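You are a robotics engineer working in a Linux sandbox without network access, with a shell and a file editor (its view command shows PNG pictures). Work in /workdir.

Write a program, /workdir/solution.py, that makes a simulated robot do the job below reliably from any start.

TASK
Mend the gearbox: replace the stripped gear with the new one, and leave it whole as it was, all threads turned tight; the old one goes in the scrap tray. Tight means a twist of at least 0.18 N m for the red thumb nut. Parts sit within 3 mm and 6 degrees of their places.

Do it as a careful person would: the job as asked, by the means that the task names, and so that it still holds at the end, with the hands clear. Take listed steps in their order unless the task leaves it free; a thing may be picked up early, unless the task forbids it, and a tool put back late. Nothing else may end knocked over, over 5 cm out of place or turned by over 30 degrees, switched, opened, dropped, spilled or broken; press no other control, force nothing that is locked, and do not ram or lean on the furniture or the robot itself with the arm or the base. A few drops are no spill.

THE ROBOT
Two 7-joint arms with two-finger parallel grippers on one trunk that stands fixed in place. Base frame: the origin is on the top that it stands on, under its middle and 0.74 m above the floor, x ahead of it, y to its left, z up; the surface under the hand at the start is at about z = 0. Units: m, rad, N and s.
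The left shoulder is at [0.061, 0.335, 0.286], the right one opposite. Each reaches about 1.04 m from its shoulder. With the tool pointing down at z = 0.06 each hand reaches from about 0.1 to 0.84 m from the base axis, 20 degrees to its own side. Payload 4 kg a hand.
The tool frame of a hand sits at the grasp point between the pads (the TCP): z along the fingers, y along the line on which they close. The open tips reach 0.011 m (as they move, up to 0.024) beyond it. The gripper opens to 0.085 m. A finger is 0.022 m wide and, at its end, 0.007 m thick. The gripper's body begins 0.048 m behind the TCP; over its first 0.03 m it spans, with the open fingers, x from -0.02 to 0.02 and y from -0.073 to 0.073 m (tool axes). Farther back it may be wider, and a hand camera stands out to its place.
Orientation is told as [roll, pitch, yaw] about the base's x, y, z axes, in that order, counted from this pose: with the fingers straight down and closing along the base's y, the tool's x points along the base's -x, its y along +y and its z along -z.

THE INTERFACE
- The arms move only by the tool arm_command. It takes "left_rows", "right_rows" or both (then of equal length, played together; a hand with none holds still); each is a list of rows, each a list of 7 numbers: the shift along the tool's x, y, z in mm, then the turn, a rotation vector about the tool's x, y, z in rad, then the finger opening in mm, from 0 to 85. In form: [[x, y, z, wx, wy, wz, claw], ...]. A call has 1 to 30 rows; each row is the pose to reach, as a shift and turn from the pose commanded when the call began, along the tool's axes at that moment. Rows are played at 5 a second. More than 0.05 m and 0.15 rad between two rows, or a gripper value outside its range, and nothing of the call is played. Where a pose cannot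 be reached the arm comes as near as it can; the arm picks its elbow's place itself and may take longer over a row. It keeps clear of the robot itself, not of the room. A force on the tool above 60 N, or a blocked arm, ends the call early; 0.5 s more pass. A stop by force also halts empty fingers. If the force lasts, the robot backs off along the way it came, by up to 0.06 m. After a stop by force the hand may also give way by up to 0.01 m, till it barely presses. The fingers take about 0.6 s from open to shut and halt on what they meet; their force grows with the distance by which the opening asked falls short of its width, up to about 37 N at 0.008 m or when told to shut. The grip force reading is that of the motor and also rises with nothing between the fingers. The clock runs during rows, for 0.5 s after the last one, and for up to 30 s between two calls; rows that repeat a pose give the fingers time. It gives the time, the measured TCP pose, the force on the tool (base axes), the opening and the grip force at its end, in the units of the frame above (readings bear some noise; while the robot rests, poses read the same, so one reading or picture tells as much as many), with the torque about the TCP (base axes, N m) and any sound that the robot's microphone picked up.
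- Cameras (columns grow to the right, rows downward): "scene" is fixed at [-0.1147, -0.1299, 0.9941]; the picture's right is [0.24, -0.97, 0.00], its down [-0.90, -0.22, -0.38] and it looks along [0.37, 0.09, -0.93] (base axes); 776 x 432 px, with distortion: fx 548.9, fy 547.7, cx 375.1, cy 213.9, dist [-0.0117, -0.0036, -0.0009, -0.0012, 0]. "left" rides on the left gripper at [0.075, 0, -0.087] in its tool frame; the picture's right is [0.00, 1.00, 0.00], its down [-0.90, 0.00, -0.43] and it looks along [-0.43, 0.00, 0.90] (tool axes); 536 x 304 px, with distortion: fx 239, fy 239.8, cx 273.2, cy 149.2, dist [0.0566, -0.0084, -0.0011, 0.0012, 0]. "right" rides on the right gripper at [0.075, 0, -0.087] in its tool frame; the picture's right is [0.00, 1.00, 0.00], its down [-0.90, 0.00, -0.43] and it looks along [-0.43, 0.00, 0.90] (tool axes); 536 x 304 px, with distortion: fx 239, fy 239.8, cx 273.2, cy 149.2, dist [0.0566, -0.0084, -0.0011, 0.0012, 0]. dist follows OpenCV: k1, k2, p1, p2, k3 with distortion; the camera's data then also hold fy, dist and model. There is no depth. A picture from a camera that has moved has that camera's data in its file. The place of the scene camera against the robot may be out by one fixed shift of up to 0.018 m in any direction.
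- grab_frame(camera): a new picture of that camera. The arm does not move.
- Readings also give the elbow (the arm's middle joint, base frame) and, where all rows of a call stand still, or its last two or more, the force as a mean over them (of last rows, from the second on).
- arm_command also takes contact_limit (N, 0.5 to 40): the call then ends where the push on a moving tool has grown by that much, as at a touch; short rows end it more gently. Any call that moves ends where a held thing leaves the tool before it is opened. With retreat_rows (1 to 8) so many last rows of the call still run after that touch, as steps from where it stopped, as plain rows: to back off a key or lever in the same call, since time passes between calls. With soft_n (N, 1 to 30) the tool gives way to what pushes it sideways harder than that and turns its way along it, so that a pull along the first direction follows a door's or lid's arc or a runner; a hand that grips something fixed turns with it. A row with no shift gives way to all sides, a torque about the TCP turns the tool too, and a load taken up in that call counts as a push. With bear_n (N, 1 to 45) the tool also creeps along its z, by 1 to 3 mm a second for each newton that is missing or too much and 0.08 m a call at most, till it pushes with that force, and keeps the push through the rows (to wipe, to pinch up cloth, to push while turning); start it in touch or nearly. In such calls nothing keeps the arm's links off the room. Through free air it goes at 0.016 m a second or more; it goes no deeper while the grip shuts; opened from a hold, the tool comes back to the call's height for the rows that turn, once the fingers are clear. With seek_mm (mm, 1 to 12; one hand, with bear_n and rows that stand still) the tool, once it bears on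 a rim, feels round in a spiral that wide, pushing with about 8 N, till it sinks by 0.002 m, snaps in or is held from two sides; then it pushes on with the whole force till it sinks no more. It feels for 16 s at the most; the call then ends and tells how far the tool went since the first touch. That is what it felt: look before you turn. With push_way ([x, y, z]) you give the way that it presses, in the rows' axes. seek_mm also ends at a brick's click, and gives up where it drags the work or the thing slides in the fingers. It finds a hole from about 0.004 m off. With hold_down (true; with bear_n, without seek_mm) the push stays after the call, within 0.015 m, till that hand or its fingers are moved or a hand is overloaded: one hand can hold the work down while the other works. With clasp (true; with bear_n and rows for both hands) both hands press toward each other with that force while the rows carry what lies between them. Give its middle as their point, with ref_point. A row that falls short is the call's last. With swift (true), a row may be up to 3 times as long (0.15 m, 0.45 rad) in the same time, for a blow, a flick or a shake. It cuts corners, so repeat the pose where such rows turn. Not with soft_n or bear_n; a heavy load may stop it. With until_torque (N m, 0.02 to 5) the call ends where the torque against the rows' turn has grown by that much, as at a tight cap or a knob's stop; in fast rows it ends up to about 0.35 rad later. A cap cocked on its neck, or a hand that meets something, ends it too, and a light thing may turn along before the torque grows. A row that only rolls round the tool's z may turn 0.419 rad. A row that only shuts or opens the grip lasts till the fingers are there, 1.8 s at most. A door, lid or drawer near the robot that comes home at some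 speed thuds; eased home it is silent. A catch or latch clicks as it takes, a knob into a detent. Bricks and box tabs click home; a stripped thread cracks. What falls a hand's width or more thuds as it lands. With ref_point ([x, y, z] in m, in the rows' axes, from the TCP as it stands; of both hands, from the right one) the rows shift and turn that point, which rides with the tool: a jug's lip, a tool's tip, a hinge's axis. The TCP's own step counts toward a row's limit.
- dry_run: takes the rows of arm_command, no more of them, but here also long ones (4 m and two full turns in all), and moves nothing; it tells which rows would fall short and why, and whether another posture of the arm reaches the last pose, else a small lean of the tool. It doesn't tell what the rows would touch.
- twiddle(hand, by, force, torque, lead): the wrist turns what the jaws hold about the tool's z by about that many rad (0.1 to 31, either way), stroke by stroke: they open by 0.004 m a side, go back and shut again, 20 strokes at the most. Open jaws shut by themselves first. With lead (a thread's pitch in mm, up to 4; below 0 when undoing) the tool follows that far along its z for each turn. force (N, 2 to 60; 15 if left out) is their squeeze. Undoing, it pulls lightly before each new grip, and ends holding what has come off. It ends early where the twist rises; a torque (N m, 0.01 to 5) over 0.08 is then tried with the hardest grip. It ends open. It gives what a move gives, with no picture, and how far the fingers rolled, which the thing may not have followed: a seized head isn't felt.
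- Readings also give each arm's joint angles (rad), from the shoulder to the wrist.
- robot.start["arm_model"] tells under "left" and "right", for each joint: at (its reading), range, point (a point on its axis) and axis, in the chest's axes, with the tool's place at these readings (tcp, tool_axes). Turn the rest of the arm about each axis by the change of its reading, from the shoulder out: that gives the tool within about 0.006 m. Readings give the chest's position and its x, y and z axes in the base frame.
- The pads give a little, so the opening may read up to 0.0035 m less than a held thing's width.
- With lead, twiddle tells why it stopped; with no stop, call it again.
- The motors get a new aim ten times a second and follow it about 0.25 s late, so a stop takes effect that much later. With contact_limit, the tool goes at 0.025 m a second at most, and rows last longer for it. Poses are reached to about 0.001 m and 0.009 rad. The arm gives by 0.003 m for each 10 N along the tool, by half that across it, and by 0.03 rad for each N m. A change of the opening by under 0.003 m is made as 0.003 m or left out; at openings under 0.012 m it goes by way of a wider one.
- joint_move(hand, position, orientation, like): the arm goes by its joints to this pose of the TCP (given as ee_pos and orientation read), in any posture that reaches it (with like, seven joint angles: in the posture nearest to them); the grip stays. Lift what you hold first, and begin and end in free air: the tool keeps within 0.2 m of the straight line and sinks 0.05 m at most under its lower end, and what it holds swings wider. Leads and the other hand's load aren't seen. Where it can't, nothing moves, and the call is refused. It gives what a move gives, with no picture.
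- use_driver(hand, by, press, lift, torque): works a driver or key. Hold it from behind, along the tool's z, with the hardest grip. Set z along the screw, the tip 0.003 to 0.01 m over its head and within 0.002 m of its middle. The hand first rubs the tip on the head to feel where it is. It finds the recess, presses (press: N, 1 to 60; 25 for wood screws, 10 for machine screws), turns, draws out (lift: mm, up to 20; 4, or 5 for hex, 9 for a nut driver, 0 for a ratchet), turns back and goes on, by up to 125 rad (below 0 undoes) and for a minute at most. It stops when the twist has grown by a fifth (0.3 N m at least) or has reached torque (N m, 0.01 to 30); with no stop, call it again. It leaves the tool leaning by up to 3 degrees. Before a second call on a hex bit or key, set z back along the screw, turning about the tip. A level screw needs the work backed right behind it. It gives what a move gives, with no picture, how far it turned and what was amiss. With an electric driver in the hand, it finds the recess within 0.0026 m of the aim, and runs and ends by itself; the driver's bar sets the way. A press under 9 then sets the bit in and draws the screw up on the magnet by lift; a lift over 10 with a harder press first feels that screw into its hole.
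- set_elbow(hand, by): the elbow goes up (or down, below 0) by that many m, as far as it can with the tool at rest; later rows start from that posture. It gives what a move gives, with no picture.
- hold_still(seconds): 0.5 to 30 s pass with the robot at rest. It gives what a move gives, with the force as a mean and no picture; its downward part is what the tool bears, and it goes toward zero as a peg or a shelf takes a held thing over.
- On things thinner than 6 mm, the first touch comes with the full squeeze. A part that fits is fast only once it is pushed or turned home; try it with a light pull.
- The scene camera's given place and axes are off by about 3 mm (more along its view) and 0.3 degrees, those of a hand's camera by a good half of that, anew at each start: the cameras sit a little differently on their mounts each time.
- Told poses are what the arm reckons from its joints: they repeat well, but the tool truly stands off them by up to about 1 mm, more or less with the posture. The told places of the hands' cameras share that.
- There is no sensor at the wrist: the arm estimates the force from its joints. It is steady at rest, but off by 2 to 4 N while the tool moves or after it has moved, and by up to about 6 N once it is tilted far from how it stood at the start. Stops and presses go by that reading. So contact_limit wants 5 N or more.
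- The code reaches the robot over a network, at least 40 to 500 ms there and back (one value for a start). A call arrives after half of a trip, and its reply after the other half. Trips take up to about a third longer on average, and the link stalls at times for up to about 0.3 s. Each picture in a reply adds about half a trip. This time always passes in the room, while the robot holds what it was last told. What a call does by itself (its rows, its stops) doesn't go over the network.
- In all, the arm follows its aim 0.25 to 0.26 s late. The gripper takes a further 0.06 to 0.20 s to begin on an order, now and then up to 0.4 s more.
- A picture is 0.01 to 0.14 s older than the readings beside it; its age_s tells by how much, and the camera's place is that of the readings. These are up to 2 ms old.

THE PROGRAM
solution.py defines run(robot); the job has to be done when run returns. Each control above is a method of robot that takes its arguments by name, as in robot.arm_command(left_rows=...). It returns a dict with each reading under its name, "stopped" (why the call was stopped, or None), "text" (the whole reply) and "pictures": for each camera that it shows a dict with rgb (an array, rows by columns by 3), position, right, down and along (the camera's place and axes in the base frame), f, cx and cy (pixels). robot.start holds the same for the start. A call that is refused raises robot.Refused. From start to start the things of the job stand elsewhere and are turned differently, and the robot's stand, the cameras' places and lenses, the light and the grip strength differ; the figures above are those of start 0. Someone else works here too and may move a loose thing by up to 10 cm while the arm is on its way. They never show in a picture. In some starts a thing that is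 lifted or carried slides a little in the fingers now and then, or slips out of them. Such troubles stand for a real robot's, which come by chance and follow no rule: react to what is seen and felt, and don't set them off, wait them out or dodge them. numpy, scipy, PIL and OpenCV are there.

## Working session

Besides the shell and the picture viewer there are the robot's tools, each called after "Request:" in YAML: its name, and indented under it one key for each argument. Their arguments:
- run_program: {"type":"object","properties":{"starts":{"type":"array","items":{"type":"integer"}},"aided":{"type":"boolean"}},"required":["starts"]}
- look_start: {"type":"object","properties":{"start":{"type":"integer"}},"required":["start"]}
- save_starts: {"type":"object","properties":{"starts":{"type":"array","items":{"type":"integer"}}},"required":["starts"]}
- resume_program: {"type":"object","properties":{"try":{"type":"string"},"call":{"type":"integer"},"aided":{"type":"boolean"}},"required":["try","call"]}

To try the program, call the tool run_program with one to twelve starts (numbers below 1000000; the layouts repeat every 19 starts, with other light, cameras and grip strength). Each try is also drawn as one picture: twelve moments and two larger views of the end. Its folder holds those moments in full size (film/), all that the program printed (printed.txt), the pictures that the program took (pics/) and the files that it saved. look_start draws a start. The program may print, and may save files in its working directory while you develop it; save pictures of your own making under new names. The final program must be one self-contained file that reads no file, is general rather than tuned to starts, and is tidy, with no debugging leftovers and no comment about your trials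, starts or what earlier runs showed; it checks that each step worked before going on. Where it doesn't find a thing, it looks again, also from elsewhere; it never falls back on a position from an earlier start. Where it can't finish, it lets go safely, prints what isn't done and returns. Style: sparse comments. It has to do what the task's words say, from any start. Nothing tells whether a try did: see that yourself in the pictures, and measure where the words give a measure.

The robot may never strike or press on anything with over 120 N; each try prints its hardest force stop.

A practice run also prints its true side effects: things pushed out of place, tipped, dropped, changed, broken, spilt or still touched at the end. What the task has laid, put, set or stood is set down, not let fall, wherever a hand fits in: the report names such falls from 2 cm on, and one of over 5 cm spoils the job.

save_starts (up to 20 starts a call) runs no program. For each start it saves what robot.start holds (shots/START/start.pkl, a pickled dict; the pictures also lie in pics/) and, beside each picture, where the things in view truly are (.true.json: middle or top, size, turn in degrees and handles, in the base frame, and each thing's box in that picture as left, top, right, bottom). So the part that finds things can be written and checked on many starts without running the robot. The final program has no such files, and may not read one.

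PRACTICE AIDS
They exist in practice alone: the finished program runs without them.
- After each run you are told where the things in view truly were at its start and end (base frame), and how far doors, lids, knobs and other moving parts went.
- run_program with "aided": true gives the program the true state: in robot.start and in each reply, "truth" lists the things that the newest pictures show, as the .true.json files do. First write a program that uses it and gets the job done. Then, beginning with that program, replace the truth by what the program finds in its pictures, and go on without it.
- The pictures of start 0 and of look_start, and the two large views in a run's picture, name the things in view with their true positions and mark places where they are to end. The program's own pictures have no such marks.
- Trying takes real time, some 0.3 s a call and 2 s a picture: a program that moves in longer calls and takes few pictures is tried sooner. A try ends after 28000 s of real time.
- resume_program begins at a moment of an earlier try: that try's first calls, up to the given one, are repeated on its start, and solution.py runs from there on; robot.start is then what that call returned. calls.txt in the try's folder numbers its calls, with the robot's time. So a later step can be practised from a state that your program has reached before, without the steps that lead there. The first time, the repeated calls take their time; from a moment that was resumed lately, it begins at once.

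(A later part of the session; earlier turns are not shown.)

```bash
cd /workdir; sed -n 1,420p dev/p3.py
```

```text
# ---------------------------------------------------------------- the job

# How to get at a part: hand pose, opening, the tilt at which to set it down (None: it is pushed over) and cost.
Handhold = namedtuple('Handhold', 'pose opening last_tilt cost')

# A part in the fingers as it will be set down: its points and the next handhold about the place where it then stands,
# that place as seen from the TCP in the hand's level axes, and the hand's tilt and opening for letting go.
Hold = namedtuple('Hold', 'part points then offset tilt opening least_width')


def hand_poses(places, base, offset, tilt):
    """Hand poses that put a part, held at offset, at the places (x, y, hand's yaw)."""
    places = np.atleast_2d(places)
    xy = placed(-offset[None], places)[:, 0, :2]
    return np.column_stack([xy, places[:, 2], np.full(len(xy), base - offset[2]), np.full(len(xy), tilt)])


def axes_of(pose):
    return Rotation.from_rotvec(pose[3:]).as_matrix().T


class Part:
    """A loose part: its looks, its size, how it is gripped and where it stands."""
    TILTS = (-0.52, -0.39, -0.2, 0.0, 0.3, 0.65, 0.87, 1.0)

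    def __init__(self, name, shape, sure, form, leans, size, width, opening, grip_height, held_shape=None):
        self.name, self.shape, self.held_shape, self.sure = name, shape, held_shape or shape, sure
        self.form, self.leans, self.solid = form, leans, np.concatenate([cue[2] for cue in form])
        self.length, self.breadth, self.height = size
        self.width, self.opening, self.grip_height = width, opening, grip_height
        self.overlap = self.height + TIP - grip_height
        self.round = self.length == self.breadth
        self.pose, self.base, self.fitted, self.astray = np.zeros(3), 0.0, False, False
        self.regrips, self.failed = 0, []

    def underside(self):
        if self.round:
            return np.concatenate([circle(self.length / 2, 0, count=12)[0], circle(self.length / 5, 0, count=4)[0]])
        return slab(-self.length / 2, self.length / 2, self.breadth / 2, 0)

    def blocks(self):
        top = self.base + self.height
        return [post(self.pose, self.length / 2, top) if self.round else block(self.pose, self.length, self.breadth, top)]

    def hold(self, tilt=0.0, along=0.0):
        """The usual hold on the upright part."""
        tip = self.grip_height - TIP + 0.011 * abs(math.sin(tilt))
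        offset = np.array([along - TIP * math.sin(tilt), 0, -tip - TIP * math.cos(tilt)])
        then = Handhold(np.array([0, 0, 0, self.grip_height, 0]), self.opening, 0.0, 0.0)
        return Hold(self, self.underside(), then, offset, tilt, self.opening, self.width - 0.004)

    def repeats(self, poses):
        """How many failed grips each of the hand poses is much like."""
        return sum(abs(wrap(poses[:, 2] - pose[2], PI)) + abs(poses[:, 4] - pose[4]) < 0.4 for pose in self.failed)

    def topples(self, pose):
        """The level way in which a cover on its side is to be pushed over, else None."""
        along, _, axis = axes_of(pose)
        return None if self.round or abs(axis[2]) > 0.3 or abs(along[2]) > 0.1 else heading(bearing(-axis))

    def handholds(self, pose):
        """The ways to bring the part from a free pose nearer to upright."""
        (along, _, axis), solid = axes_of(pose), posed(self.solid, pose)[0]
        found = []

        def add(point, yaw, tilt, last_tilt, opening, cost=0.0):
            closing = np.array([*heading(yaw + PI / 2), 0])
            depth = min(0.005, (point[2] - solid[:, 2].min() - 0.001 - 0.011 * abs(math.sin(tilt))) / math.cos(tilt))
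            tcp = point + (TIP - depth) * np.array([*(math.sin(tilt) * heading(yaw)), math.cos(tilt)])
            if last_tilt is not None:
                new_along, new_axis = Rotation.from_rotvec(closing * (last_tilt - tilt)).apply([along, axis])
                cost += (math.acos(np.clip(new_axis[2], -1, 1)) + (0 if self.round else 2 * abs(new_along[2]))
                         + 0.2 * abs(tilt) + 0.1 * abs(last_tilt))
            if depth > -0.001:
                found.append(Handhold(np.array([*tcp[:2], yaw, tcp[2], tilt]), opening, last_tilt, cost))

        if self.round:
            middle = pose[:3] + axis * self.solid[:32, 2].mean()
            yaws = bearing(axis) + np.arange(16) * PI / 8
        else:
            middle = pose[:3] + [0, 0, 0.012 * (1 - abs(axis[2]))]
            yaws = bearing(along) + np.array([0, PI])
        for yaw, tilt, last_tilt in grid(yaws, self.TILTS, self.TILTS):
            closing = np.array([*heading(yaw + PI / 2), 0])
            across = (solid - middle) @ closing
            askew = abs(closing @ axis) * self.round
            if abs(last_tilt - tilt) <= (1.45 if askew < 0.25 else 0):
                add(middle + closing * (across.max() + across.min()) / 2, yaw, tilt, last_tilt,
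                    round((np.ptp(across) + 0.014) / 0.004) * 0.004, askew)
        if not self.round and axis[2] < -0.93:
            for end, side in grid([-0.057, 0.057], [-PI / 2, PI / 2]):
                add(pose[:3] + end * along, bearing(along) + side, -0.39, 1.0, 0.024)
        if (way := self.topples(pose)) is not None:
            for turn in 0, PI:
                add(np.array([*(pose[:2] - 0.032 * way), pose[2] + 0.014]), bearing(way) + turn, 0.0, None, 0.048)
        return found

    def sweep(self, pose):
        """Its points in a free pose, and where they will be if it is pushed over."""
        solid, way = posed(self.solid, pose)[0], self.topples(pose)
        return solid if way is None else np.concatenate([solid + [*(shift * way), 0] for shift in (0, 0.028, 0.056)])


class Job:
    TABLE = [0.19, -0.04, 0], (0.26, 0.37)
    SURVEY = [(0.2, 0.07, PI / 2), (0.2, -0.07, PI / 2), (0.2, -0.23, PI / 2)]
    SECOND_SURVEY = [(0.24, -0.2, 2.9), (0.24, 0.05, 2.9), (0.32, 0.14, 1.6), (0.26, 0.05, 0.3), (0.26, -0.2, 0.0)]
    FOUND = 0.7

    def __init__(self, robot):
        self.robot, self.arm, self.bench = robot, Arm(robot, 'left'), Bench()
        self.mount, self.tint, self.leaflet, self.held = np.zeros(6), None, np.empty((0, 3)), None
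        self.nuts = [Part(name, nut_shape, 0.45, wheel_form('red', 0.0128, NUT_HEIGHT / 2), (0, 0.75, PI / 2, PI),
                          (0.026, 0.026, NUT_HEIGHT), 0.0256, 0.038, 0.0278) for name in ('first nut', 'second nut')]
        self.cover = Part('cover', cover_shape, 0.45, cover_form(), (0, PI / 2, PI),
                          (0.158, 0.055, COVER_HEIGHT), 0.0547, 0.07, 0.0305)
        gear = (0, PI / 2, 2.22, PI), (0.036, 0.036, GEAR_HEIGHT), 0.015, 0.028, 0.0355, bore_shape
        self.new_gear = Part('new gear', gear_shape, 0.95, wheel_form('pale', 0.0168, -GEAR_HEIGHT / 2), *gear)
        self.old_gear = Part('stripped gear', old_gear_shape, 0.7, wheel_form('brown', 0.0168, -GEAR_HEIGHT / 2), *gear)
        self.parts = [self.cover, *self.nuts, self.new_gear, self.old_gear]

    # ---- looking

    def look(self):
        return View(self.robot.grab_frame(camera='left')['pictures']['left'], self.mount, self.tint)

    def look_past(self):
        """A view without the leaflet, which has pictures of the parts, and without the open fingers."""
        view, pose = self.look(), self.arm.pose
        for side in (-1, 1):
            finger = grid([-0.014, 0.014], [0.04 * side, 0.075 * side], [-0.014, 0.04])
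            view.mask_out(placed(finger + [0, 0, pose[3]], pose)[0])
        view.mask_out(self.leaflet)
        return view

    def survey(self, places):
        self.arm.claw = 0.085
        self.go(self.arm.height(0.33))
        views = []
        for place in places:
            self.arm.move(np.array([*place, 0.33, 0]))
            views.append(self.look_past())
        return views

    def note(self, part, pose, base, fitted=False):
        part.pose, part.base, part.fitted, part.astray = np.array(pose[:3], float), base, fitted, False
        self.bench.blocks[part.name] = part.blocks()

    def note_astray(self, part, points):
        part.pose[:2], part.fitted, part.astray = points[:, :2].mean(axis=0), False, True
        self.bench.blocks[part.name] = [heap(points)]

    def note_lost(self, part):
        part.fitted, part.astray = False, True
        self.bench.blocks.pop(part.name, None)

    def fit_tray(self, views, guess, span):
        pose, score = fit(views, tray_shape(), guess, span, PI / 2, 0.012, 0.002)
        if score > 0.45:
            self.tray = pose
            self.bench.blocks['tray'] = [
                block(pose, 0.11, 0.09, TRAY_FLOOR), *[block(pose, 0.008, 0.09, 0.023, x) for x in (-0.051, 0.051)],
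                *[block(pose + [0, 0, PI / 2], 0.008, 0.11, 0.023, x) for x in (-0.041, 0.041)]]
        return score > 0.45

    def clear_of_others(self, part, base=0.0):
        """A test for flat poses at which the part could be standing."""
        ignore = (part.name, 'kept free', 'unknown')
        return lambda poses: self.bench.floor(poses, np.zeros((1, 3)), 0.008, ignore) <= base + 1e-4

    def find_things(self):
        self.arm.move(self.arm.height(max(self.arm.aim[2], 0.33)))
        Arm(self.robot, 'right').swing(0.22, -0.7, 1.6, 0.4)
        self.arm.swing(0.2, 0.06, PI / 2, 0.38)
        pictures = []
        for places in (self.SURVEY, self.SECOND_SURVEY):
            pictures += [view.picture for view in self.survey(places)]
            missing = self.read_survey(pictures)
            if not missing:
                return
        raise Trouble(f'the {missing} is not to be seen')

    def read_survey(self, pictures):
        """Finds the things of the job in the pictures; gives the name of one that is missing."""
        views = [View(picture) for picture in pictures]
        self.box, score = fit(views, box_shape(), [0.2, -0.05, PI / 2], (0.15, 0.22), PI / 2, 0.009, 0.001)
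        if score < 0.35:
            return 'gearbox'
        self.tint = table_tint(views, rectangle(0.23, 0.115, 0), self.box)
        self.views = views = [View(picture, tint=self.tint) for picture in pictures]
        self.bench.blocks['gearbox'] = [block(self.box, 0.196, 0.08, 0.06)]
        foot, score = fit(views, leaflet_shape(), [0.35, -0.05, 0], (0.2, 0.3), 0.6, 0.018, 0.002)
        if score > 0.45:
            face = grid(np.linspace(0, 1, 20), np.linspace(-0.5, 0.5, 20))[:, [0, 1, 0]]
            self.leaflet = placed(face * [LEAFLET_LEAN, LEAFLET_WIDTH, LEAFLET_HEIGHT], foot)[0]
            self.bench.blocks['leaflet'] = [
                block(foot, LEAFLET_DEPTH - k * LEAFLET_LEAN + 0.004, LEAFLET_WIDTH + 0.012,
                      (k + 0.04) * LEAFLET_HEIGHT + 0.004, (LEAFLET_DEPTH + k * LEAFLET_LEAN - 0.004) / 2)
                for k in np.arange(0, 1, 0.04)]
        if not self.fit_tray(views, *self.TABLE):
            return 'scrap tray'
        gear, score = fit(views, gear_shape(0), *self.TABLE, 0, 0.003, 0.001, self.clear_of_others(self.new_gear))
        if score < self.new_gear.sure:
            return 'new gear'
        self.note(self.new_gear, gear, 0.0)
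        return None

    def measure_gearbox(self):
        """Sights both nuts from close by, which also tells how the camera sits on the hand."""
        places = placed(np.array([[STUD, 0, 0], [-STUD, 0, 0]]), self.box)[0, :, :2]
        yaw = self.box[2] + PI * round((self.arm.easy_yaw(self.box) - 0.5 - self.box[2]) / PI)
        places = places[np.argsort(-places @ heading(yaw))]
        easy = self.arm.easy_yaw(places[0])
        self.arm.claw, sightings = 0.05, []
        for xy, turn, z, seen in [(self.box, yaw, 0.17, (0, 1)), (places[1], yaw, 0.1, (1,)), (self.box, yaw, 0.1, (1,)),
                                  *[(places[0], easy + turn, 0.1, (0,)) for turn in (1.5, 0, -1.5)]]:
            self.travel(np.array([*xy[:2], turn, z, 0]))
            view = self.look()
            for k in seen:
                pose, score = fit([view], nut_shape(NUT_SEAT), [*places[k], 0], 0.012)
                if score > self.nuts[k].sure:
                    sightings.append((view.picture, k, pose[:2]))
        if len(sightings) < 5:
            raise Trouble('the nuts are not to be seen on the gearbox')
        self.mount, self.studs = calibrate(sightings, places)
        self.box = np.array([*self.studs.mean(axis=0), yaw + wrap(bearing(self.studs[0] - self.studs[1]) - yaw)])
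        self.bench.blocks['gearbox'] = [block(self.box, 0.196, 0.08, 0.005), block(self.box, 0.16, 0.06, 0.013)]
        self.bench.blocks['studs'] = [post(stud, 0.008, 0.054) for stud in self.studs]
        self.bench.blocks['gears'] = [block(self.box, 0.102, 0.046, 0.037)]
        self.note(self.cover, self.box, COVER_SEAT, fitted=True)
        for nut, stud in zip(self.nuts, self.studs):
            self.note(nut, [*stud, 0], NUT_SEAT, fitted=True)

    def sight(self, part):
        """Looks for the part about where it was last known to be."""
        pose, score = fit([self.look()], part.shape(part.base), part.pose, 0.02, 0 if part.round else 0.3,
                          allowed=self.clear_of_others(part, part.base))
        seen = score > part.sure * (0.7 if part.base else 1)
        if seen:
            self.note(part, pose, part.base)
        return seen

    def hunt(self, part, views, middle, span, not_at=()):
        point, ignore = np.zeros((1, 3)), (part.name, 'kept free', 'unknown')
        taken = [*not_at, *[np.array([*other.pose[:2], other.base + other.height / 2]) for other in self.parts
                            if other.round and part.round and not other.astray]]

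        def settle(poses):
            lowest = posed(part.solid, poses)[..., 2].min(axis=1)
            support = self.bench.floor(poses[:, :3], point, part.length / 2, (*ignore, 'leaflet', 'robot'))
            poses[:, 2] += np.clip(lowest, 0, support) - lowest
            possible = self.bench.floor(poses[:, :3], point, 0, ignore) < poses[:, 2] + 0.025
            for place in taken:
                possible &= np.linalg.norm(poses[:, :3] - place[:3], axis=1) > 0.55 * part.breadth
            return poses, possible

        pose, score = hunt(views, part.form, part.leans, np.array(middle), span, settle)
        if axes_of(pose)[0, :2] @ heading(part.pose[2]) < 0:
            pose[3:] = (Rotation.from_rotvec(pose[3:]) * Rotation.from_rotvec([0, 0, PI])).as_rotvec()
        return pose, score

    def inspect(self, part):
        """Looks at a stray part from three sides; gives its free pose and the score."""
        self.arm.claw, views = 0.085, []
        height = self.bench.blocks[part.name][0][1] + 0.05 + part.length / 3
        for yaw in self.arm.easy_yaw(part.pose) + np.array([-1.6, 0, 1.6]):
            offsets = grid(*[np.linspace(-0.08, 0.08, 5)] * 2, np.linspace(-0.6, 0.6, 5), [0], [0])
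            poses = offsets + [*part.pose[:2], yaw, 0, 0]
            poses[:, 3] = np.maximum(self.bench.floor(poses, hand_body(0.085), 0.012) + 0.01, height)
            cost = poses[:, 3] + np.linalg.norm(offsets[:, :3] * [1.5, 1.5, 0.04], axis=1)
            cost[~self.arm.reaches(poses) | (poses[:, 3] > 0.35)] = np.inf
            if np.isfinite(cost.min()):
                self.travel(poses[self.best(poses, cost, f'look at the {part.name}')])
                views.append(self.look_past())
        return self.hunt(part, views, part.pose, 0.02 + part.length / 4) if views else (None, 0.0)

    def locate(self, part):
        """The free pose of a stray part: where it was put, or else anywhere on the table."""
        finds = [self.inspect(part)] if part.name in self.bench.blocks else []
        views, tried = [], []
        for places in self.SURVEY, (), self.SECOND_SURVEY, ():
            if finds and finds[-1][1] > self.FOUND:
                break
            views += self.survey(places) if places else []
            tried.append(self.hunt(part, views, *self.TABLE, tried)[0])
            self.note_astray(part, posed(part.solid, tried[-1])[0])
            finds.append(self.inspect(part))
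        pose, score = max(finds, key=lambda find: find[1])
        if score < 0.6 * self.FOUND:
            raise Trouble(f'the {part.name} is not to be seen')
        self.note_astray(part, posed(part.solid, pose)[0])
        part.pose[2] += wrap(bearing(axes_of(pose)[0]) - part.pose[2])
        return pose

    def search_tray(self):
        if not any(self.fit_tray(self.survey(places), *self.TABLE) for places in (self.SURVEY, self.SECOND_SURVEY)):
            raise Trouble('the scrap tray is not to be seen')

    # ---- handling

    def holding(self):
        return self.held is not None and self.arm.width > self.held.least_width

    def check_hold(self):
        if self.held and not self.holding():
            raise Mishap(f'the {self.held.part.name} slipped out')

    def go(self, *poses, **options):
        done = self.arm.move(*poses, **options)
        self.check_hold()
        if not done:
            raise Mishap('the hand did not get where it was sent')

    def way_to(self, goal):
        """The route for the hand and what it holds, with room for that to slide down in the fingers."""
        body, hold = hand_body(max(self.arm.claw, self.arm.width)), self.held
        if hold:
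            load = tilted(hold.points + hold.offset, -hold.tilt) - [0, 0, 0.6 * hold.part.overlap]
            body = np.concatenate([body, load])
        return self.bench.route(self.arm, goal, body, ('kept free',))

    def travel(self, goal):
        path = self.way_to(goal)
        if path[0, 3] - self.arm.aim[2] > 0.002:
            self.go(path[0], step=0.01 if self.held else 0.03)
        self.go(*path)
        if path[-1, 3] - goal[3] > 0.001 and self.arm.lower(goal[3], limit=10) > 0.003:
            self.check_hold()
            raise Mishap('something is in the way of the hand')
        self.check_hold()

    def best(self, poses, cost, what):
        """The cheapest of the hand poses that the arm can get to."""
        tried = []
        for i in np.argsort(cost):
            if len(tried) > 25 or not np.isfinite(cost[i]):
                break
            if all(np.linalg.norm((poses[i] - pose) * [15, 15, 1, 0, 3]) > 0.25 for pose in tried):
                if self.arm.can_follow([*self.way_to(poses[i]), poses[i]]):
                    return i
                tried.append(poses[i])
        raise Trouble(f'there is no room to {what}')

    def choose_grip(self, part, yaw):
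        """A hand pose for gripping the part where it stands, and the hold that it gives."""
        easy = self.arm.easy_yaw(part.pose)
        ignore = (part.name, 'kept free', *(('gears', 'studs') if part.fitted else ()))
        if not part.round:
            yaws, slides = part.pose[2] + PI * np.arange(-3, 4), (0, 0.006, 0.012, 0.018)
        elif part.fitted:
            yaws, slides = self.box[2] + np.arange(-0.6, 0.61, 0.1), (0,)
        else:
            yaws, slides = easy + np.arange(-2.6, 2.61, 0.13), (0,)
        reversed_ = (not part.round) * (np.cos(yaws - part.pose[2]) < 0)
        poses, holds, cost = [], [], []
        for tilt in (0,) if part.fitted else (0, -0.13, 0.13, -0.26, 0.26, -0.39, 0.39, -0.52, 0.52):
            for slide in slides:
                hold = part.hold(tilt, slide)
                some = hand_poses(grid(part.pose[:1], part.pose[1:2], yaws), part.base, hold.offset, tilt)
                room = self.bench.room(some, hand_body(part.opening), ignore)
                price = (0.15 * abs(yaws - (easy if yaw is None else yaw)) + 10 * slide - 60 * room
                         + 5 * (room == 0) + 4 * reversed_ + 0.7 * (tilt != 0) + abs(tilt) + part.repeats(some))
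                poses.append(some)
                holds += [hold] * len(some)
                cost.append(np.where(self.arm.reaches(some), price, np.inf))
        poses = np.concatenate(poses)
        i = self.best(poses, np.concatenate(cost), f'grip the {part.name}')
        return poses[i], holds[i]

    def take(self, hold):
        self.held, hold.part.failed = hold, []
        del self.bench.blocks[hold.part.name]

    def pick(self, part, yaw=None):
        arm = self.arm
        for _ in range(4):
            arm.claw = part.opening
            pose, hold = self.choose_grip(part, yaw)
            self.travel(pose + up(0.045))
            if not part.fitted:
                expected = part.pose
                if not self.sight(part):
                    self.note_lost(part)
                    raise Mishap(f'the {part.name} is not where it was')
                if np.linalg.norm((part.pose - expected) * [1, 1, 0.07]) > 0.008:
                    continue
                turn = pose[2] if part.round else pose[2] + wrap(part.pose[2] - pose[2], PI)
                pose = hand_poses([*part.pose[:2], turn], part.base, hold.offset, pose[4])[0]
                self.go(pose + up(0.04))
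            if arm.lower(pose[3], limit=10) < 0.003:
                arm.grip(0, gripping=part.fitted)
                if abs(arm.width - part.width) < 0.0025:
                    return self.take(hold)
                arm.grip(part.opening)
            part.failed.append(pose)
            self.go(arm.height(pose[3] + 0.045), step=0.01)
            if not part.fitted:
                break
        part.astray, part.fitted = True, False
        raise Mishap(f'the {part.name} cannot be gripped as it stands')

    def pick_square(self, part):
        """Grips the part straight from above, moving it to a clear place first if need be."""
        for _ in range(4):
            self.pick(part)
            if self.held.tilt == 0:
                return
            self.put_aside()
        raise Trouble(f'the {part.name} cannot be gripped from above')

    def bare(self, points, places):
        """Whether the table was seen to be empty under the points at each place."""
        seen = np.nan_to_num([view.sample('table', placed(points, places)) for view in self.views]).max(axis=0)
        return (seen > 0.4).mean(axis=1) > 0.95

    def free_place(self, hold):
        """A place (x, y, hand's yaw) on the table for the held part, with room for the hand to take it again."""
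        places = grid(np.arange(0.1, 0.43, 0.015), np.arange(-0.34, 0.27, 0.015), np.arange(0, 4.3, PI / 12))
```

```bash
cd /workdir; sed -n 420,800p dev/p3.py
```

```text
        places = grid(np.arange(0.1, 0.43, 0.015), np.arange(-0.34, 0.27, 0.015), np.arange(0, 4.3, PI / 12))
        strain = abs(places[:, 2] - self.arm.easy_yaw(places))
        poses = hand_poses(places, 0, hold.offset, hold.tilt)
        then = np.tile(hold.then.pose, (len(places), 1))
        then[:, :2], then[:, 2] = placed(then[:1, :3], places)[:, 0, :2], then[:, 2] + places[:, 2]
        then = self.arm.easiest(then)
        keep = (strain < (1.9 if hold.part.astray else 1.2)) & self.arm.reaches(poses) & self.arm.reaches(then)
        keep &= np.linalg.norm(places[:, :2] - self.arm.shoulder, axis=1) > 0.27
        keep &= self.bench.floor(places, hold.points * [1, 1, 0], 0.012) <= 0
        if not keep.any():
            raise Trouble(f'there is no room to put the {hold.part.name} down')
        places, strain, poses, then = places[keep], strain[keep], poses[keep], then[keep]
        room = np.minimum(self.bench.room(poses + up(0.005 * hold.part.astray), hand_body(hold.opening)),
                          self.bench.room(then + up(0.002 * hold.part.astray), hand_body(hold.then.opening)))
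        cost = (np.linalg.norm(places[:, :2] - self.box[:2], axis=1) + 0.03 * strain - 20 * room
                + 0.3 * ~self.bare(hold.points * [1.1, 1.2, 0], places))
        return places[self.best(poses, np.where(room > 0.004, cost, np.inf), f'put the {hold.part.name} down')]

    def let_go(self, hold, place, base, fitted=False):
        self.held = None
        self.arm.grip(hold.opening)
        if hold.part.astray:
            self.note_astray(hold.part, placed(hold.points[:len(hold.part.solid)], place)[0])
            hold.part.pose[2] += place[2]
        else:
            self.note(hold.part, place, base, fitted)
        self.go(self.arm.drawn_back(0.035), step=0.01)

    def put_down(self, place, base):
        """An early touch means something in the way; at two places running, that the part hangs low."""
        hold, part, blocks = self.held, self.held.part, self.bench.blocks
        pose = hand_poses(place, base, hold.offset, hold.tilt)[0]
        self.travel(pose + up(0.04 + 0.6 * part.overlap))
        left = self.arm.lower(pose[3], past=0.012, limit=6)
        self.check_hold()
        if blocks.pop('unknown', None) is None and left > part.overlap + 0.002:
            blocks['unknown'] = [post(place, part.breadth / 2, base + left)]
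            raise Mishap(f'something is in the way of the {part.name}')
        self.let_go(hold, place, base)

    def put_aside(self):
        self.put_down(self.free_place(self.held), 0.0)

    def hold_over(self, place, base, gap):
        """Brings the held part to gap over its seat, by how it is seen to lie in the fingers; gives the seated pose."""
        part, offset, arm = self.held.part, self.held.offset, self.arm
        self.travel(hand_poses(place, base + gap + 0.006, offset, 0)[0])
        hand = np.array([*arm.at[:2], bearing(-arm.at_axes[:, 0])])
        guess = [*placed(offset[None], hand)[0, 0, :2], hand[2]]
        pose, score = fit([self.look()], part.held_shape(arm.at[2] + offset[2]), guess, 0.009, 0, 0.001)
        if (score < 0.3 or np.linalg.norm(pose[:2] - guess[:2]) > 0.0025) and part.regrips < 2:
            part.regrips += 1
            raise Mishap(f'the {part.name} has slid in the fingers')
        if score > 0.3:
            offset[0] = (pose - hand)[:2] @ heading(hand[2])
        seated = hand_poses(place, base, offset, 0)[0]
        self.go(seated + up(gap))
        return seated

    def slide_on(self, seated, slack):
        """Lowers the held part over its pin or studs till within slack of the seated height."""
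        arm = self.arm
        if arm.lower(seated[3], past=0.003) > slack:
            self.check_hold()
            arm.press(8, seek_mm=3)
        self.check_hold()
        if arm.at[2] - seated[3] > slack:
            raise Mishap(f'the {self.held.part.name} does not go on')

    def check_seat(self, part, top):
        """Feels with the shut fingers that the fitted part stands no higher than it should."""
        self.arm.grip(0)
        self.go(np.array([*part.pose[:2], self.arm.yaw, self.arm.aim[2], 0]))
        proud = self.arm.lower(top + TIP, past=0.004, limit=6)
        self.arm.move(self.arm.pose + up(0.015), step=0.008)
        if proud > 0.0018:
            self.note(part, part.pose, part.base + proud, fitted=True)
            raise Mishap(f'the {part.name} stands proud')

    # ---- mishaps

    def insist(self, what, step):
        """Runs a step, and after a mishap sets things right and runs it again."""
        for attempt in range(12):
            try:
                if attempt:
                    self.free_hand()
                    for part in self.parts:
                        if part.astray:
                            self.set_right(part)
                return step()
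            except Mishap as mishap:
                print(f'{mishap}; trying again')
        raise Trouble(f'{what} keeps going wrong')

    def free_hand(self):
        if self.holding():
            part = self.held.part
            self.go(self.arm.pose + up(0.02), step=0.005)
            self.put_aside()
            part.astray = True
        elif self.held:
            part, self.held = self.held.part, None
            part.pose[2] = self.arm.yaw + part.pose[2] * part.astray
            self.note_lost(part)

    def set_right(self, part):
        """Finds a stray part and, step by step, stands it upright on the bare table."""
        self.bench.blocks.pop('unknown', None)
        for _ in range(9):
            pose = self.locate(part)
            base, upright = posed(part.solid, pose)[0, :, 2].min(), axes_of(pose)[2, 2] > 0.93
            place = np.array([*pose[:2], part.pose[2]])
            if part is self.old_gear and base < 0.015 and self.in_tray(place):
                return self.note(part, place, TRAY_FLOOR)
            if part in self.nuts and np.linalg.norm(pose[:2] - self.studs[self.nuts.index(part)]) < 0.003 and upright:
                return self.note(part, place, NUT_SEAT, fitted=True)
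            if upright and base < 0.005 and self.bench.floor(place[None], part.underside(), 0, (part.name, 'kept free')) <= 0:
                return self.note(part, place, 0.0)
            self.work_on(part, pose)
        raise Trouble(f'the {part.name} cannot be stood upright')

    def choose_handhold(self, part, pose):
        """Where nothing has room, the hand goes straight down as far as it gets."""
        ignore, holds = (part.name, 'kept free'), part.handholds(pose)
        if self.bench.floor(np.zeros((1, 3)), part.sweep(pose) * [1, 1, 0], 0.004, ignore) > 0:
            holds = [hold for hold in holds if hold.last_tilt is not None]
        poses = self.arm.easiest(np.array([hold.pose for hold in holds]))
        openings, cost = np.array([hold.opening for hold in holds]), np.array([hold.cost for hold in holds])
        for opening in np.unique(openings):
            some, body = openings == opening, hand_body(opening)
            room = self.bench.room(poses[some] + up(0.002), body, ignore)
            lack = self.bench.floor(poses[some], body, 0.001, ignore) - poses[some, 3]
            cost[some] += np.where(room > 0, -30 * room, 4 + 100 * lack + 5 * abs(poses[some, 4]))
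        cost += 0.05 * abs(poses[:, 2] - self.arm.easy_yaw(poses)) + 1.5 * part.repeats(poses)
        i = self.best(poses, np.where(self.arm.reaches(poses), cost, np.inf), f'get at the {part.name}')
        return holds[i]._replace(pose=poses[i])

    def work_on(self, part, pose):
        """Grips a part that lies in a free pose, turns it and sets it down where there is room; or pushes it over."""
        arm, handhold = self.arm, self.choose_handhold(part, pose)
        arm.claw = handhold.opening
        self.travel(handhold.pose + up(0.05))
        left = arm.lower(handhold.pose[3], limit=8)
        if left > 0.001:
            arm.move(arm.pose + up(0.001))
        if left < 0.008 and handhold.last_tilt is None:
            way = part.topples(pose)
            arm.move(arm.pose + [*(0.046 * way), 0, 0.012, 0], step=0.004, contact_limit=10)
            self.note_astray(part, posed(part.solid, pose)[0] + [*(0.043 * way), 0])
            return self.go(arm.pose + up(0.03))
        if left < 0.008:
            arm.grip(0)
            if arm.width > handhold.opening / 2 - 0.014 and arm.comes_up():
                self.take(self.stray_hold(part, pose, handhold))
                self.go(arm.pose + up(0.02), step=0.005)
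                return self.put_aside()
            arm.grip(handhold.opening)
        part.failed.append(handhold.pose)
        self.go(arm.pose + up(0.04), step=0.01)

    def stray_hold(self, part, pose, handhold):
        x, y, yaw, _, tilt = handhold.pose
        turn = Rotation.from_euler('zy', [-yaw, handhold.last_tilt - tilt])
        middle = turn.apply(pose[:3] - [x, y, self.arm.at[2] - 0.005])
        rest = np.array([0, 0, 0, *(turn * Rotation.from_rotvec(pose[3:])).as_rotvec()])
        rest[2] = -posed(part.solid, rest)[0, :, 2].min()
        part.pose[2] = bearing(axes_of(rest)[0])
        then = min(part.handholds(rest), key=lambda each: each.cost)
        return Hold(part, part.sweep(rest), then, middle - rest[:3], handhold.last_tilt, handhold.opening,
                    handhold.opening / 2 - 0.014)

    # ---- the threads

    def stroke_start(self, stud, z, turn):
        return np.array([*stud, self.arm.easy_yaw(stud) - 0.2 + turn, z, 0])

    def unscrew(self, nut, stud):
        arm, z = self.arm, NUT_SEAT + nut.grip_height
        arm.claw = nut.opening
        self.travel(self.stroke_start(stud, z + 0.022, -1.5))
        if arm.lower(z, limit=10) > 0.003:
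            raise Mishap('the fingers do not get round the nut')
        for stroke in range(1, 30):
            arm.grip(0, gripping=True)
            if abs(arm.width - nut.width) > 0.003:
                arm.grip(nut.opening)
                self.note_lost(nut)
                raise Mishap(f'the {nut.name} is not on its stud')
            arm.roll(-3.0, lead=PITCH, gripping=True)
            if stroke > 8 and arm.comes_up():
                return self.take(nut.hold())
            arm.claw = nut.opening
            arm.roll(3.0)
            self.go(self.stroke_start(stud, z + PITCH * min(stroke * 3.0 / (2 * PI), THREAD_TURNS), -1.5))
        raise Trouble(f'the {nut.name} does not come off')

    def start_nut(self, nut, stud):
        """Sets the nut on its stud and turns it till it has caught; tells how many turns that took."""
        arm, mouth = self.arm, NUT_SEAT + THREAD_TURNS * PITCH
        self.pick_square(nut)
        self.slide_on(self.hold_over(self.stroke_start(stud, 0, 1.0)[:3], mouth, 0.008), 0.0018)
        yaw, along = arm.yaw, self.held.offset[0]
        arm.press(5)
        arm.roll(2.4, rate=0.2 if abs(along) < 0.0001 else 0.14, about=(-along, 0), bear_n=4)
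        self.check_hold()
        if arm.comes_up():
            raise Mishap(f'the {nut.name} does not take the thread')
        self.held = None
        self.note(nut, [*stud, 0], mouth, fitted=True)
        arm.grip(nut.opening)
        return (yaw - arm.yaw) / (2 * PI)

    def grip_to_tighten(self, nut, stud, turns, claw):
        start = self.stroke_start(stud, NUT_SEAT + nut.grip_height + PITCH * max(THREAD_TURNS - turns, 0), 1.5)
        self.arm.claw = nut.opening
        self.arm.roll(self.arm.yaw - start[2])
        self.go(start)
        self.arm.grip(claw, gripping=True)
        if abs(self.arm.width - nut.width) > 0.003:
            self.arm.grip(nut.opening)
            self.note_lost(nut)
            raise Mishap(f'the {nut.name} has left its stud')

    def tighten(self, nut, stud, turns):
        """Runs the nut down till three strokes in a row are stopped by the twist, then turns till the pads slip."""
        arm, stops, felt = self.arm, 0, False
        while stops < 3 and turns < THREAD_TURNS + 3:
            running = turns < THREAD_TURNS - 1
            self.grip_to_tighten(nut, stud, turns, nut.width - 0.005 if running else 0)
            yaw = arm.yaw
            free = arm.roll(3.0 if running else 2.8, 0.4 if running else 0.1, PITCH, gripping=True,
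                            until_torque=0.35 if turns < THREAD_TURNS + 0.5 else 0.26)
            turns += (yaw - arm.yaw) / (2 * PI)
            stops = 0 if free else stops + 1 if yaw - arm.yaw < 1.2 else 1
            felt |= not (free or running)
        self.grip_to_tighten(nut, stud, turns, 0)
        arm.roll(1.4, 0.05, gripping=True)
        self.let_go(nut.hold(), [*stud, 0], NUT_SEAT, fitted=True)
        self.check_seat(nut, NUT_SEAT + NUT_HEIGHT)
        if not felt:
            raise Trouble(f'the {nut.name} does not come tight')

    # ---- the steps

    def take_nuts_off(self):
        if all(nut.fitted for nut in self.nuts):
            place = self.free_place(self.cover.hold(0, 0.009))
            self.bench.blocks['kept free'] = [block(place, 0.16, 0.09, COVER_HEIGHT)]
        for nut, stud in zip(self.nuts, self.studs):
            if nut.fitted:
                self.unscrew(nut, stud)
                self.go(self.arm.pose + up(0.008), step=0.004)
                self.put_aside()
        del self.bench.blocks['kept free']

    def take_cover_off(self):
        if self.cover.fitted:
            self.pick(self.cover)
            self.go(self.arm.pose + up(0.03), step=0.004)
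            self.put_aside()

    def find_old_gear(self):
        self.arm.claw = self.old_gear.opening
        sides = np.array([[*(self.box[:2] + s * IDLER * heading(self.box[2])), 0] for s in (1, -1)])
        for ahead, z in (0.02, 0.1), (0.05, 0.12), (-0.01, 0.14):
            self.travel(np.array([*(self.box[:2] + ahead * heading(self.box[2])), self.box[2], z, 0]))
            scores = likeness(self.look(), self.old_gear.shape(GEAR_SEAT)[:2], sides, 0.002)
            if scores.max() > 0.25:
                self.pin = sides[np.argmax(scores), :2]
                return self.note(self.old_gear, [*self.pin, 0], GEAR_SEAT, fitted=True)
        raise Trouble('the stripped gear is not to be seen')

    def tray_place(self):
        spots = placed(grid([-0.02, -0.01, 0, 0.01, 0.02], [-0.012, 0, 0.012], [0]), self.tray)[0, :, :2]
        easy = self.arm.easy_yaw(self.tray)
        places = np.array([[*spot, easy + turn] for spot in spots for turn in np.arange(-2.3, 2.31, 0.23)])
        poses = hand_poses(places, TRAY_FLOOR, self.held.offset, self.held.tilt)
        room = self.bench.room(poses, hand_body(self.old_gear.opening), ('tray',))
        cost = 10 * np.linalg.norm(places[:, :2] - self.tray[:2], axis=1) + 0.1 * abs(places[:, 2] - easy) - 60 * room
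        cost = np.where(self.arm.reaches(poses), cost + 5 * (room == 0), np.inf)
        return places[self.best(poses, cost, 'reach the tray')]

    def in_tray(self, place):
        offset = place[:2] - self.tray[:2]
        return abs(offset @ heading(self.tray[2])) < 0.045 and abs(offset @ heading(self.tray[2] + PI / 2)) < 0.035

    def scrap_old_gear(self):
        gear = self.old_gear
        if 'tray' not in self.bench.blocks:
            self.search_tray()
        if self.in_tray(gear.pose):
            return
        self.pick(gear, self.box[2])
        self.go(self.arm.pose + up(0.028), step=0.004)
        for _ in range(4):
            place, expected = self.tray_place(), self.tray
            self.travel(hand_poses(place, 0.06, self.held.offset, self.held.tilt)[0])
            self.sight_tray()
            if np.linalg.norm(self.tray[:2] - expected[:2]) < 0.008:
                break
        self.put_down(place, TRAY_FLOOR)
        self.go(self.arm.height(0.11))
        self.sight_tray()
        if not (self.sight(gear) and self.in_tray(gear.pose)):
            gear.astray = True
            raise Mishap('the stripped gear is not seen in the tray')

    def sight_tray(self):
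        if not self.fit_tray([self.look()], self.tray, 0.12):
            del self.bench.blocks['tray']
            raise Mishap('the scrap tray is not where it was')

    def fit_new_gear(self):
        gear, arm = self.new_gear, self.arm
        self.pick_square(gear)
        yaws = self.box[2] + np.arange(-0.6, 0.61, 0.05)
        poses = hand_poses(grid(self.pin[:1], self.pin[1:], yaws), GEAR_SEAT, self.held.offset, 0)
        room = self.bench.room(poses, hand_body(gear.opening), ('gears', 'studs'))
        room = np.convolve(room, np.ones(5) / 5, 'same')
        yaw = yaws[np.argmax(room - 0.002 * abs(yaws - self.box[2]))]
        seated = self.hold_over([*self.pin, yaw], GEAR_SEAT, 0.026)
        self.slide_on(seated, 0.011)
        for turn in (0.08, -0.16, 0.22, -0.28, 0.28, -0.28, 0.28, -0.28):
            if arm.at[2] - seated[3] < 0.0015:
                break
            arm.roll(turn, 0.025, about=(-self.held.offset[0], 0), bear_n=5)
        else:
            raise Mishap('the teeth do not mesh')
        self.check_hold()
        self.let_go(self.held, [*self.pin, 0], GEAR_SEAT, fitted=True)
        self.check_seat(gear, PIN_TOP)

    def put_cover_on(self):
        self.pick_square(self.cover)
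        self.slide_on(self.hold_over(self.box, COVER_SEAT, 0.044), 0.002)
        self.let_go(self.held, self.box, COVER_SEAT, fitted=True)
        self.check_seat(self.cover, COVER_SEAT + COVER_HEIGHT)

    def put_nut_on(self, k):
        nut, stud = self.nuts[k], self.studs[k]
        if nut.fitted:
            self.unscrew(nut, stud)
            raise Mishap(f'the {nut.name} has to be started afresh')
        self.tighten(nut, stud, self.start_nut(nut, stud))

    def stand_back(self):
        """Sets down whatever is held, and raises the hand clear."""
        if self.holding():
            try:
                self.insist('freeing the hand', self.free_hand)
            except Exception:
                self.arm.lower(-self.held.offset[2], past=0.006)
        self.held = None
        self.arm.grip(min(max(self.arm.width + 0.012, self.arm.claw), 0.085))
        self.arm.move(self.arm.height(max(self.arm.aim[2], 0.33)))
        self.arm.move(np.array([0.24, 0.06, 2.0, 0.35, 0]))


def run(robot):
    job = Job(robot)
    steps = {'finding the parts': job.find_things, 'measuring the gearbox': job.measure_gearbox,
             'taking the nuts off': job.take_nuts_off, 'taking the cover off': job.take_cover_off,
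             'finding the stripped gear': job.find_old_gear, 'scrapping the stripped gear': job.scrap_old_gear,
             'fitting the new gear': job.fit_new_gear, 'putting the cover on': job.put_cover_on,
             'tightening the first nut': lambda: job.put_nut_on(0),
             'tightening the second nut': lambda: job.put_nut_on(1)}
    try:
        for what in list(steps):
            job.insist(what, steps[what])
            del steps[what]
        print('The gearbox is mended.')
    except Exception as error:
        print(f'Stopped: {error}. Not done: {", ".join(steps)}.')
    job.stand_back()
```

```bash
cd /workdir; cat dev/wrap.py dev/drop.py dev/h.sh dev/c.sh dev/s.sh dev/ed.py; cat dev/t11.py
```

```text
# ---- development logging only
import time as _time, pickle as _pickle
np.set_printoptions(suppress=True, precision=4, linewidth=220)
_LOG = open('log.txt', 'w')
_S = {'t': 0, 'truth': [], 'n': 0, 'elbow': -1, 'reply': None}
def _log(*a):
    print('[%d %.0f]' % (_S['n'], _S['t']), *a, file=_LOG, flush=True)
def _truth(*keys):
    return [(t['name'][:7], t['centre'], t.get('yaw'), t.get('tilt')) for t in _S['truth'] if 'centre' in t and any(k in t['name'] for k in keys)]
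class _Robot:
    def __init__(s, r): s._r = r; s.start = r.start; s.Refused = r.Refused
    def __getattr__(s, name):
        f = getattr(s._r, name)
        def g(**kw):
            _S['n'] += 1
            try: d = f(**kw)
            except s.Refused as e:
                _log('REFUSED', name, e); raise
            if 'time_s' in d: _S['t'] = d['time_s']
            if name == 'grab_frame':
                _S['truth'] = d.get('truth', []); _S.setdefault('seen', []).extend(_truth('nut', 'new', 'cover', 'stripped'))
            if name == 'dry_run' and 'every row' not in d['text']: _log('dry:', d['text'][:200].replace('\n', ' | '))
            if d.get('left_elbow', [0, 0])[1] > 0.36: _log('ELBOW', d['left_elbow'], d['left_ee_pos'], d['left_orientation'])
            if 'left_elbow' in d: _S['elbow'] = max(_S['elbow'], d['left_elbow'][1]); _S['reply'] = d
            if name == 'arm_command':
                ex = ' | '.join(l for l in d['text'].split('\n') if not l.startswith(('right_', 'chest', 'left_', 'time_s', 'truth', 'head', 'left joints', 'right joints')))
                opts = {k: v for k, v in kw.items() if not k.endswith('rows')}
                if len(kw.get('left_rows', [])) == 29 and not opts: _log('FINISH tz', d['left_ft_torque'][2], 'grip', d['left_grip_force'], d['left_orientation'][2])
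                if ex or opts: _log('  cmd', opts, d['left_ee_pos'], d['left_orientation'][2], 'f', d['left_contact_force'], 'tz', d['left_ft_torque'][2], 'w', d['left_gripper_width'], ex[:130])
            return d
        return g
def _wrap(cls, name, show=None):
    f = getattr(cls, name)
    def g(self, *a, **k):
        t = _time.process_time()
        r = f(self, *a, **k)
        _log(name, *[x.part.name if isinstance(x, Hold) else getattr(x, 'name', x) for x in a if not callable(x) and (isinstance(x, Hold) or np.size(x) < 8)], '->', r if np.size(r) < 8 else '', show(self) if show else '', 'cpu %.1f' % (_time.process_time() - t))
        return r
    setattr(cls, name, g)
_fit = fit
def fit(views, shape, guess, span, *a, **k):
    p, s = _fit(views, shape, guess, span, *a, **k)
    near = [(n, np.round((p[:2] - c[:2]) * 1000, 1).tolist(), c[2], y, tl) for n, c, y, tl in _truth('gear', 'nut', 'tray') if np.linalg.norm(p[:2] - c[:2]) < 0.009]
    _log('  fit', shape[0][0], 'z %.4f' % shape[0][2][0, 2], p, 'score %.2f' % s, 'moved', np.round((p - guess)[:2] * 1000, 1), near)
    return p, s
for _n in ('free_place', 'tray_place', 'put_down', 'set_right', 'unscrew', 'start_nut', 'slide_on', 'find_old_gear', 'search_tray'):
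    _wrap(Job, _n)
_wrap(Job, 'measure_gearbox', lambda j: (j.mount * 1000, j.studs.ravel(), j.box))
_wrap(Job, 'pick', lambda j: (j.arm.pose, j.arm.width))
_wrap(Job, 'hold_over', lambda j: j.held.offset)
def _after(j):
    if 'truth' in j.robot.start: j.look(); return _truth('nut', 'new', 'cover', 'stripped')
_wrap(Job, 'tighten', _after)
_wrap(Job, 'let_go', _after)
_wrap(Arm, 'comes_up')
_wrap(Arm, 'lower')
_KEY = {'cover': 'gearbox', 'new gear': 'new gea', 'stripped gear': 'strippe'}
_hunt = Job.hunt
def _hunt2(self, part, views, middle, span, *a):
    t = _time.process_time(); p, s = _hunt(self, part, views, middle, span, *a)
    key = _KEY.get(part.name, 'red thu'); ax = axes_of(p)
    tr = sorted([x[1:] for x in _S.get('seen', [])[-14:] if x[0] == key], key=lambda x: np.linalg.norm(p[:3] - x[0]))
    _log('HUNT', 'wide' if np.max(span) > 0.1 else 'near', part.name, p[:3], 'lean %.0f' % np.degrees(np.arccos(ax[2, 2])), 'az %.0f' % np.degrees(bearing(ax[2])), 'score %.2f' % s, 'truth', tr[:1], 'err', np.round((p[:3] - tr[0][0]) * 1000, 1) if tr else None, 'cpu %.1f' % (_time.process_time() - t))
    if 'truth' in self.robot.start:
        _S['hunts'] = _S.get('hunts', 0) + 1
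        _pickle.dump(dict(part=part.name, views=[(v.picture, np.isnan(v.mask)) for v in views], mount=self.mount, tint=self.tint, middle=np.array(middle), span=span, blocks=self.bench.blocks, truth=tr[:1], pose=p, score=s, not_at=a, parts=[(x.name, x.pose, x.astray) for x in self.parts]), open('hunt%02d.pkl' % _S['hunts'], 'wb'))
    return p, s
Job.hunt = _hunt2
_ch = Job.choose_handhold
def _ch2(self, part, pose):
    t = _time.process_time(); h = _ch(self, part, pose); _log('HANDHOLD', part.name, h.pose, 'open %.3f' % h.opening, 'last', h.last_tilt, 'cost %.2f' % h.cost, 'failed', len(part.failed), 'cpu %.1f' % (_time.process_time() - t)); return h
Job.choose_handhold = _ch2
_sh = Job.stray_hold
def _sh2(self, *a):
    h = _sh(self, *a); _log('STRAY_HOLD w', self.arm.width, 'offset', h.offset, 'then', h.then.pose, h.then.last_tilt); return h
Job.stray_hold = _sh2
_way = Job.travel
def _travel(self, goal):
    _S['top'] = 0; _way(self, goal); _log('travel', goal, 'top %.3f' % _S['top'], 'elbow', _S['reply']['left_elbow'])
Job.travel = _travel
_go = Job.go
def _go2(self, *poses, **k):
    _S['top'] = max([_S.get('top', 0)] + [p[3] for p in poses]); _go(self, *poses, **k)
Job.go = _go2
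_ins = Job.insist
def _ins2(self, what, step):
    def st():
        try: return step()
        except Mishap as m: _log('MISHAP', what, ':', m); raise
        except Trouble as m: _log('TROUBLE', what, ':', m); raise
        except Exception:
            import traceback; traceback.print_exc(); _log(traceback.format_exc()); raise
    return _ins(self, what, st)
Job.insist = _ins2
_run = run
def run(robot):
    _run(_Robot(robot))
    print('elbow y max', _S['elbow'], 'cpu %.0f' % _time.process_time())


# ---- development only: injected drops
_rng = np.random.default_rng()
_D = {'next': None, 'part': None, 'count': 0}
_go_plain = Job.go
def _go3(self, *poses, **k):
    if (self.held and self.held.part) is not _D['part']:
        _D['part'] = self.held and self.held.part
        _D['next'] = _rng.uniform(0, 0.16) if self.held and _rng.random() < (0.1 if self.held.part.astray else 0.5) and _D['count'] < 5 else None
    if self.held and _D['next'] is not None:
        path = [self.arm.pose, *self.arm.path(poses, 0.008)]
        run = np.cumsum([np.linalg.norm((b - a)[[0, 1, 3]]) for a, b in zip(path, path[1:])])
        if run[-1] > _D['next']:
            i = int(np.searchsorted(run, _D['next']))
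            if i: _go_plain(self, *path[1:i + 1][::-3][::-1], **k)
            self.arm.grip(self.held.opening); self.arm.grip(self.held.opening)
            _D['next'] = None; _D['count'] += 1
            _log('DROP', self.held.part.name, self.arm.pose)
            self.arm.width = -1.0
            raise Mishap('test drop')
        _D['next'] -= run[-1]
    _go_plain(self, *poses, **k)
Job.go = _go3
#!/bin/bash
# recovery lines of runs
for r in "$@"; do echo "== $r"; grep -h "DROP\|HUNT\|HANDHOLD\|STRAY\|MISHAP\|TROUBLE\|Error\|ELBOW\|REFUSED" $r/log.txt | grep -v "test drop" | sed "s/np.float64//g; s/ cpu.*//; s/  */ /g" | cut -c1-190; tail -2 $r/printed.txt | head -1; done
#!/bin/bash
# part-related lines: c.sh run pattern
grep -v "comes_up\|travel\|put_down\|until_torque" $1/log.txt | python3 -c "
import sys,re
key=sys.argv[1]
for l in sys.stdin:
    l=l.replace('np.float64','').replace('stopped in row','STOP').rstrip()
    l=re.sub(r\"\('(?!%s)[a-z ]+', [^)]*\),? ?\"%key,'',l)
    l=re.sub(r'\(left hand\).*','',l); l=re.sub(r' cpu [0-9.]+','',l)
    print(l[:190])
" "$2" | awk -F'[][ ]' -v a=$3 -v b=$4 '$2>=a && $2<=b'
#!/bin/bash
# short view of a run's log
grep -v "cmd {" $1/log.txt | grep -v "comes_up -> False\|put_down\|travel" | sed "s/np.float64//g; s/\[('new gea.*//" | cut -c1-${2:-170}
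class Ed:
    def __init__(e, path): e.path = path; e.s = open(path).read()
    def sub(e, old, new):
        assert e.s.count(old) == 1, (e.s.count(old), old[:70])
        e.s = e.s.replace(old, new)
    def method(e, name, new):
        s = e.s; a = s.index('    def %s(' % name)
        ends = [i for i in (s.find('\n    def ', a + 5), s.find('\n    # ---- ', a), s.find('\n    @', a), s.find('\n\ndef ', a), s.find('\n\nclass ', a), s.find('\n\n# ----', a)) if i > 0] or [len(s)]
        e.s = s[:a] + new.strip('\n') + '\n' + s[min(ends):] if new else s[:a] + s[min(ends) + 1:]
    def save(e): open(e.path, 'w').write(e.s)
from data import *
import time
FORM={'cover':(cover_form(),(0,PI/2,PI)),'nut':(wheel_form('red',0.0128,0.0075),(0,0.75,PI/2,PI)),'old':(wheel_form('brown',0.0168,-0.01),(0,PI/2,2.27,PI)),'new':(wheel_form('pale',0.0165,-0.01),(0,PI/2,2.27,PI))}
def test(run,a,b,kind,truth,span=None):
    run='runs/'+run; log,mount,tint,box=context(run)
    g=[int(l.split()[0]) for l in open(run+'/calls.txt') if l.strip().endswith('grab_frame')]
    views=[View(load(pic(run,k)),mount,tint) for k in g if a<=k<=b and 'scene' not in pic(run,k)]
    foot=[nums(l.split('[')[2].split(']')[0]) for l in log if 'fit table' in l][0]
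    face = grid(np.linspace(0, 1, 20), np.linspace(-0.5, 0.5, 20))[:, [0, 1, 0]]
    for v in views:
        if v.eye[2]>0.35: v.mask_out(placed(face * [LEAFLET_LEAN, LEAFLET_WIDTH, LEAFLET_HEIGHT], foot))
    form,leans=FORM[kind]; solid=np.concatenate([c[2] for c in form]); lever=np.linalg.norm(solid,axis=1).max()
    def settle(poses):
        low=posed(solid,poses)[...,2].min(axis=1)
        top=np.where((abs(poses[:,0]-box[0])<0.04+lever)&(abs(poses[:,1]-box[1])<0.1+lever),0.05,0)
        poses[:,2]+=np.clip(low,0,top)-low
        return poses,np.ones(len(poses),bool)
    t=time.time()
    p,s=hunt(views,form,leans,np.array([0.19,-0.04] if span is None else truth[:2]),(0.26,0.37) if span is None else span,settle)
    R=Rotation.from_rotvec(p[3:]).as_matrix()
    print(run,len(views),'views',kind,'err',(p[:3]-truth[:3])*1000,'lean %.0f (%s) long az %.0f axis az %.0f'%(np.degrees(np.arccos(R[2,2])),truth[3],np.degrees(np.arctan2(R[1,0],R[0,0])),np.degrees(np.arctan2(R[1,2],R[0,2]))),'score %.2f'%s,'%.1fs'%(time.time()-t))
    tiles=[]
    for v in views[:6]:
        P=p[:3]; u,w=v.project(P); r=1.5*lever*v.picture['f']/max((P-v.eye)@v.axes[2],0.05)
        M=np.array([[r/110,0,u-r],[0,r/110,w-r]],np.float32)
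        t=cv2.warpAffine(v.picture['rgb'][...,::-1].copy(),M,(220,220),flags=cv2.INTER_CUBIC|cv2.WARP_INVERSE_MAP)
        for x,y in zip(*v.project(posed(solid,p)[0])): cv2.circle(t,(int((x-u+r)*110/r),int((y-w+r)*110/r)),1,(0,255,255),-1)
        tiles.append(t)
    while len(tiles)<6: tiles.append(tiles[0]*0)
    return np.hstack(tiles)
if __name__=='__main__':
    rows=[test('027_start0',179,184,'cover',[0.293,0.015,0.028,90]),test('027_start1',185,190,'cover',[0.296,0.079,0.028,90]),test('025_start7',274,279,'cover',[0.17,-0.23,0.016,180]),
      test('027_start10',184,189,'cover',[0.19,-0.095,0.028,0]),test('027_start3',196,202,'old',[0.094,-0.147,0.015,127]),test('027_start2',285,295,'nut',[0.284,0.312,0.013,90],0.03)]
    cv2.imwrite('pics/t.png',np.vstack(rows))
```

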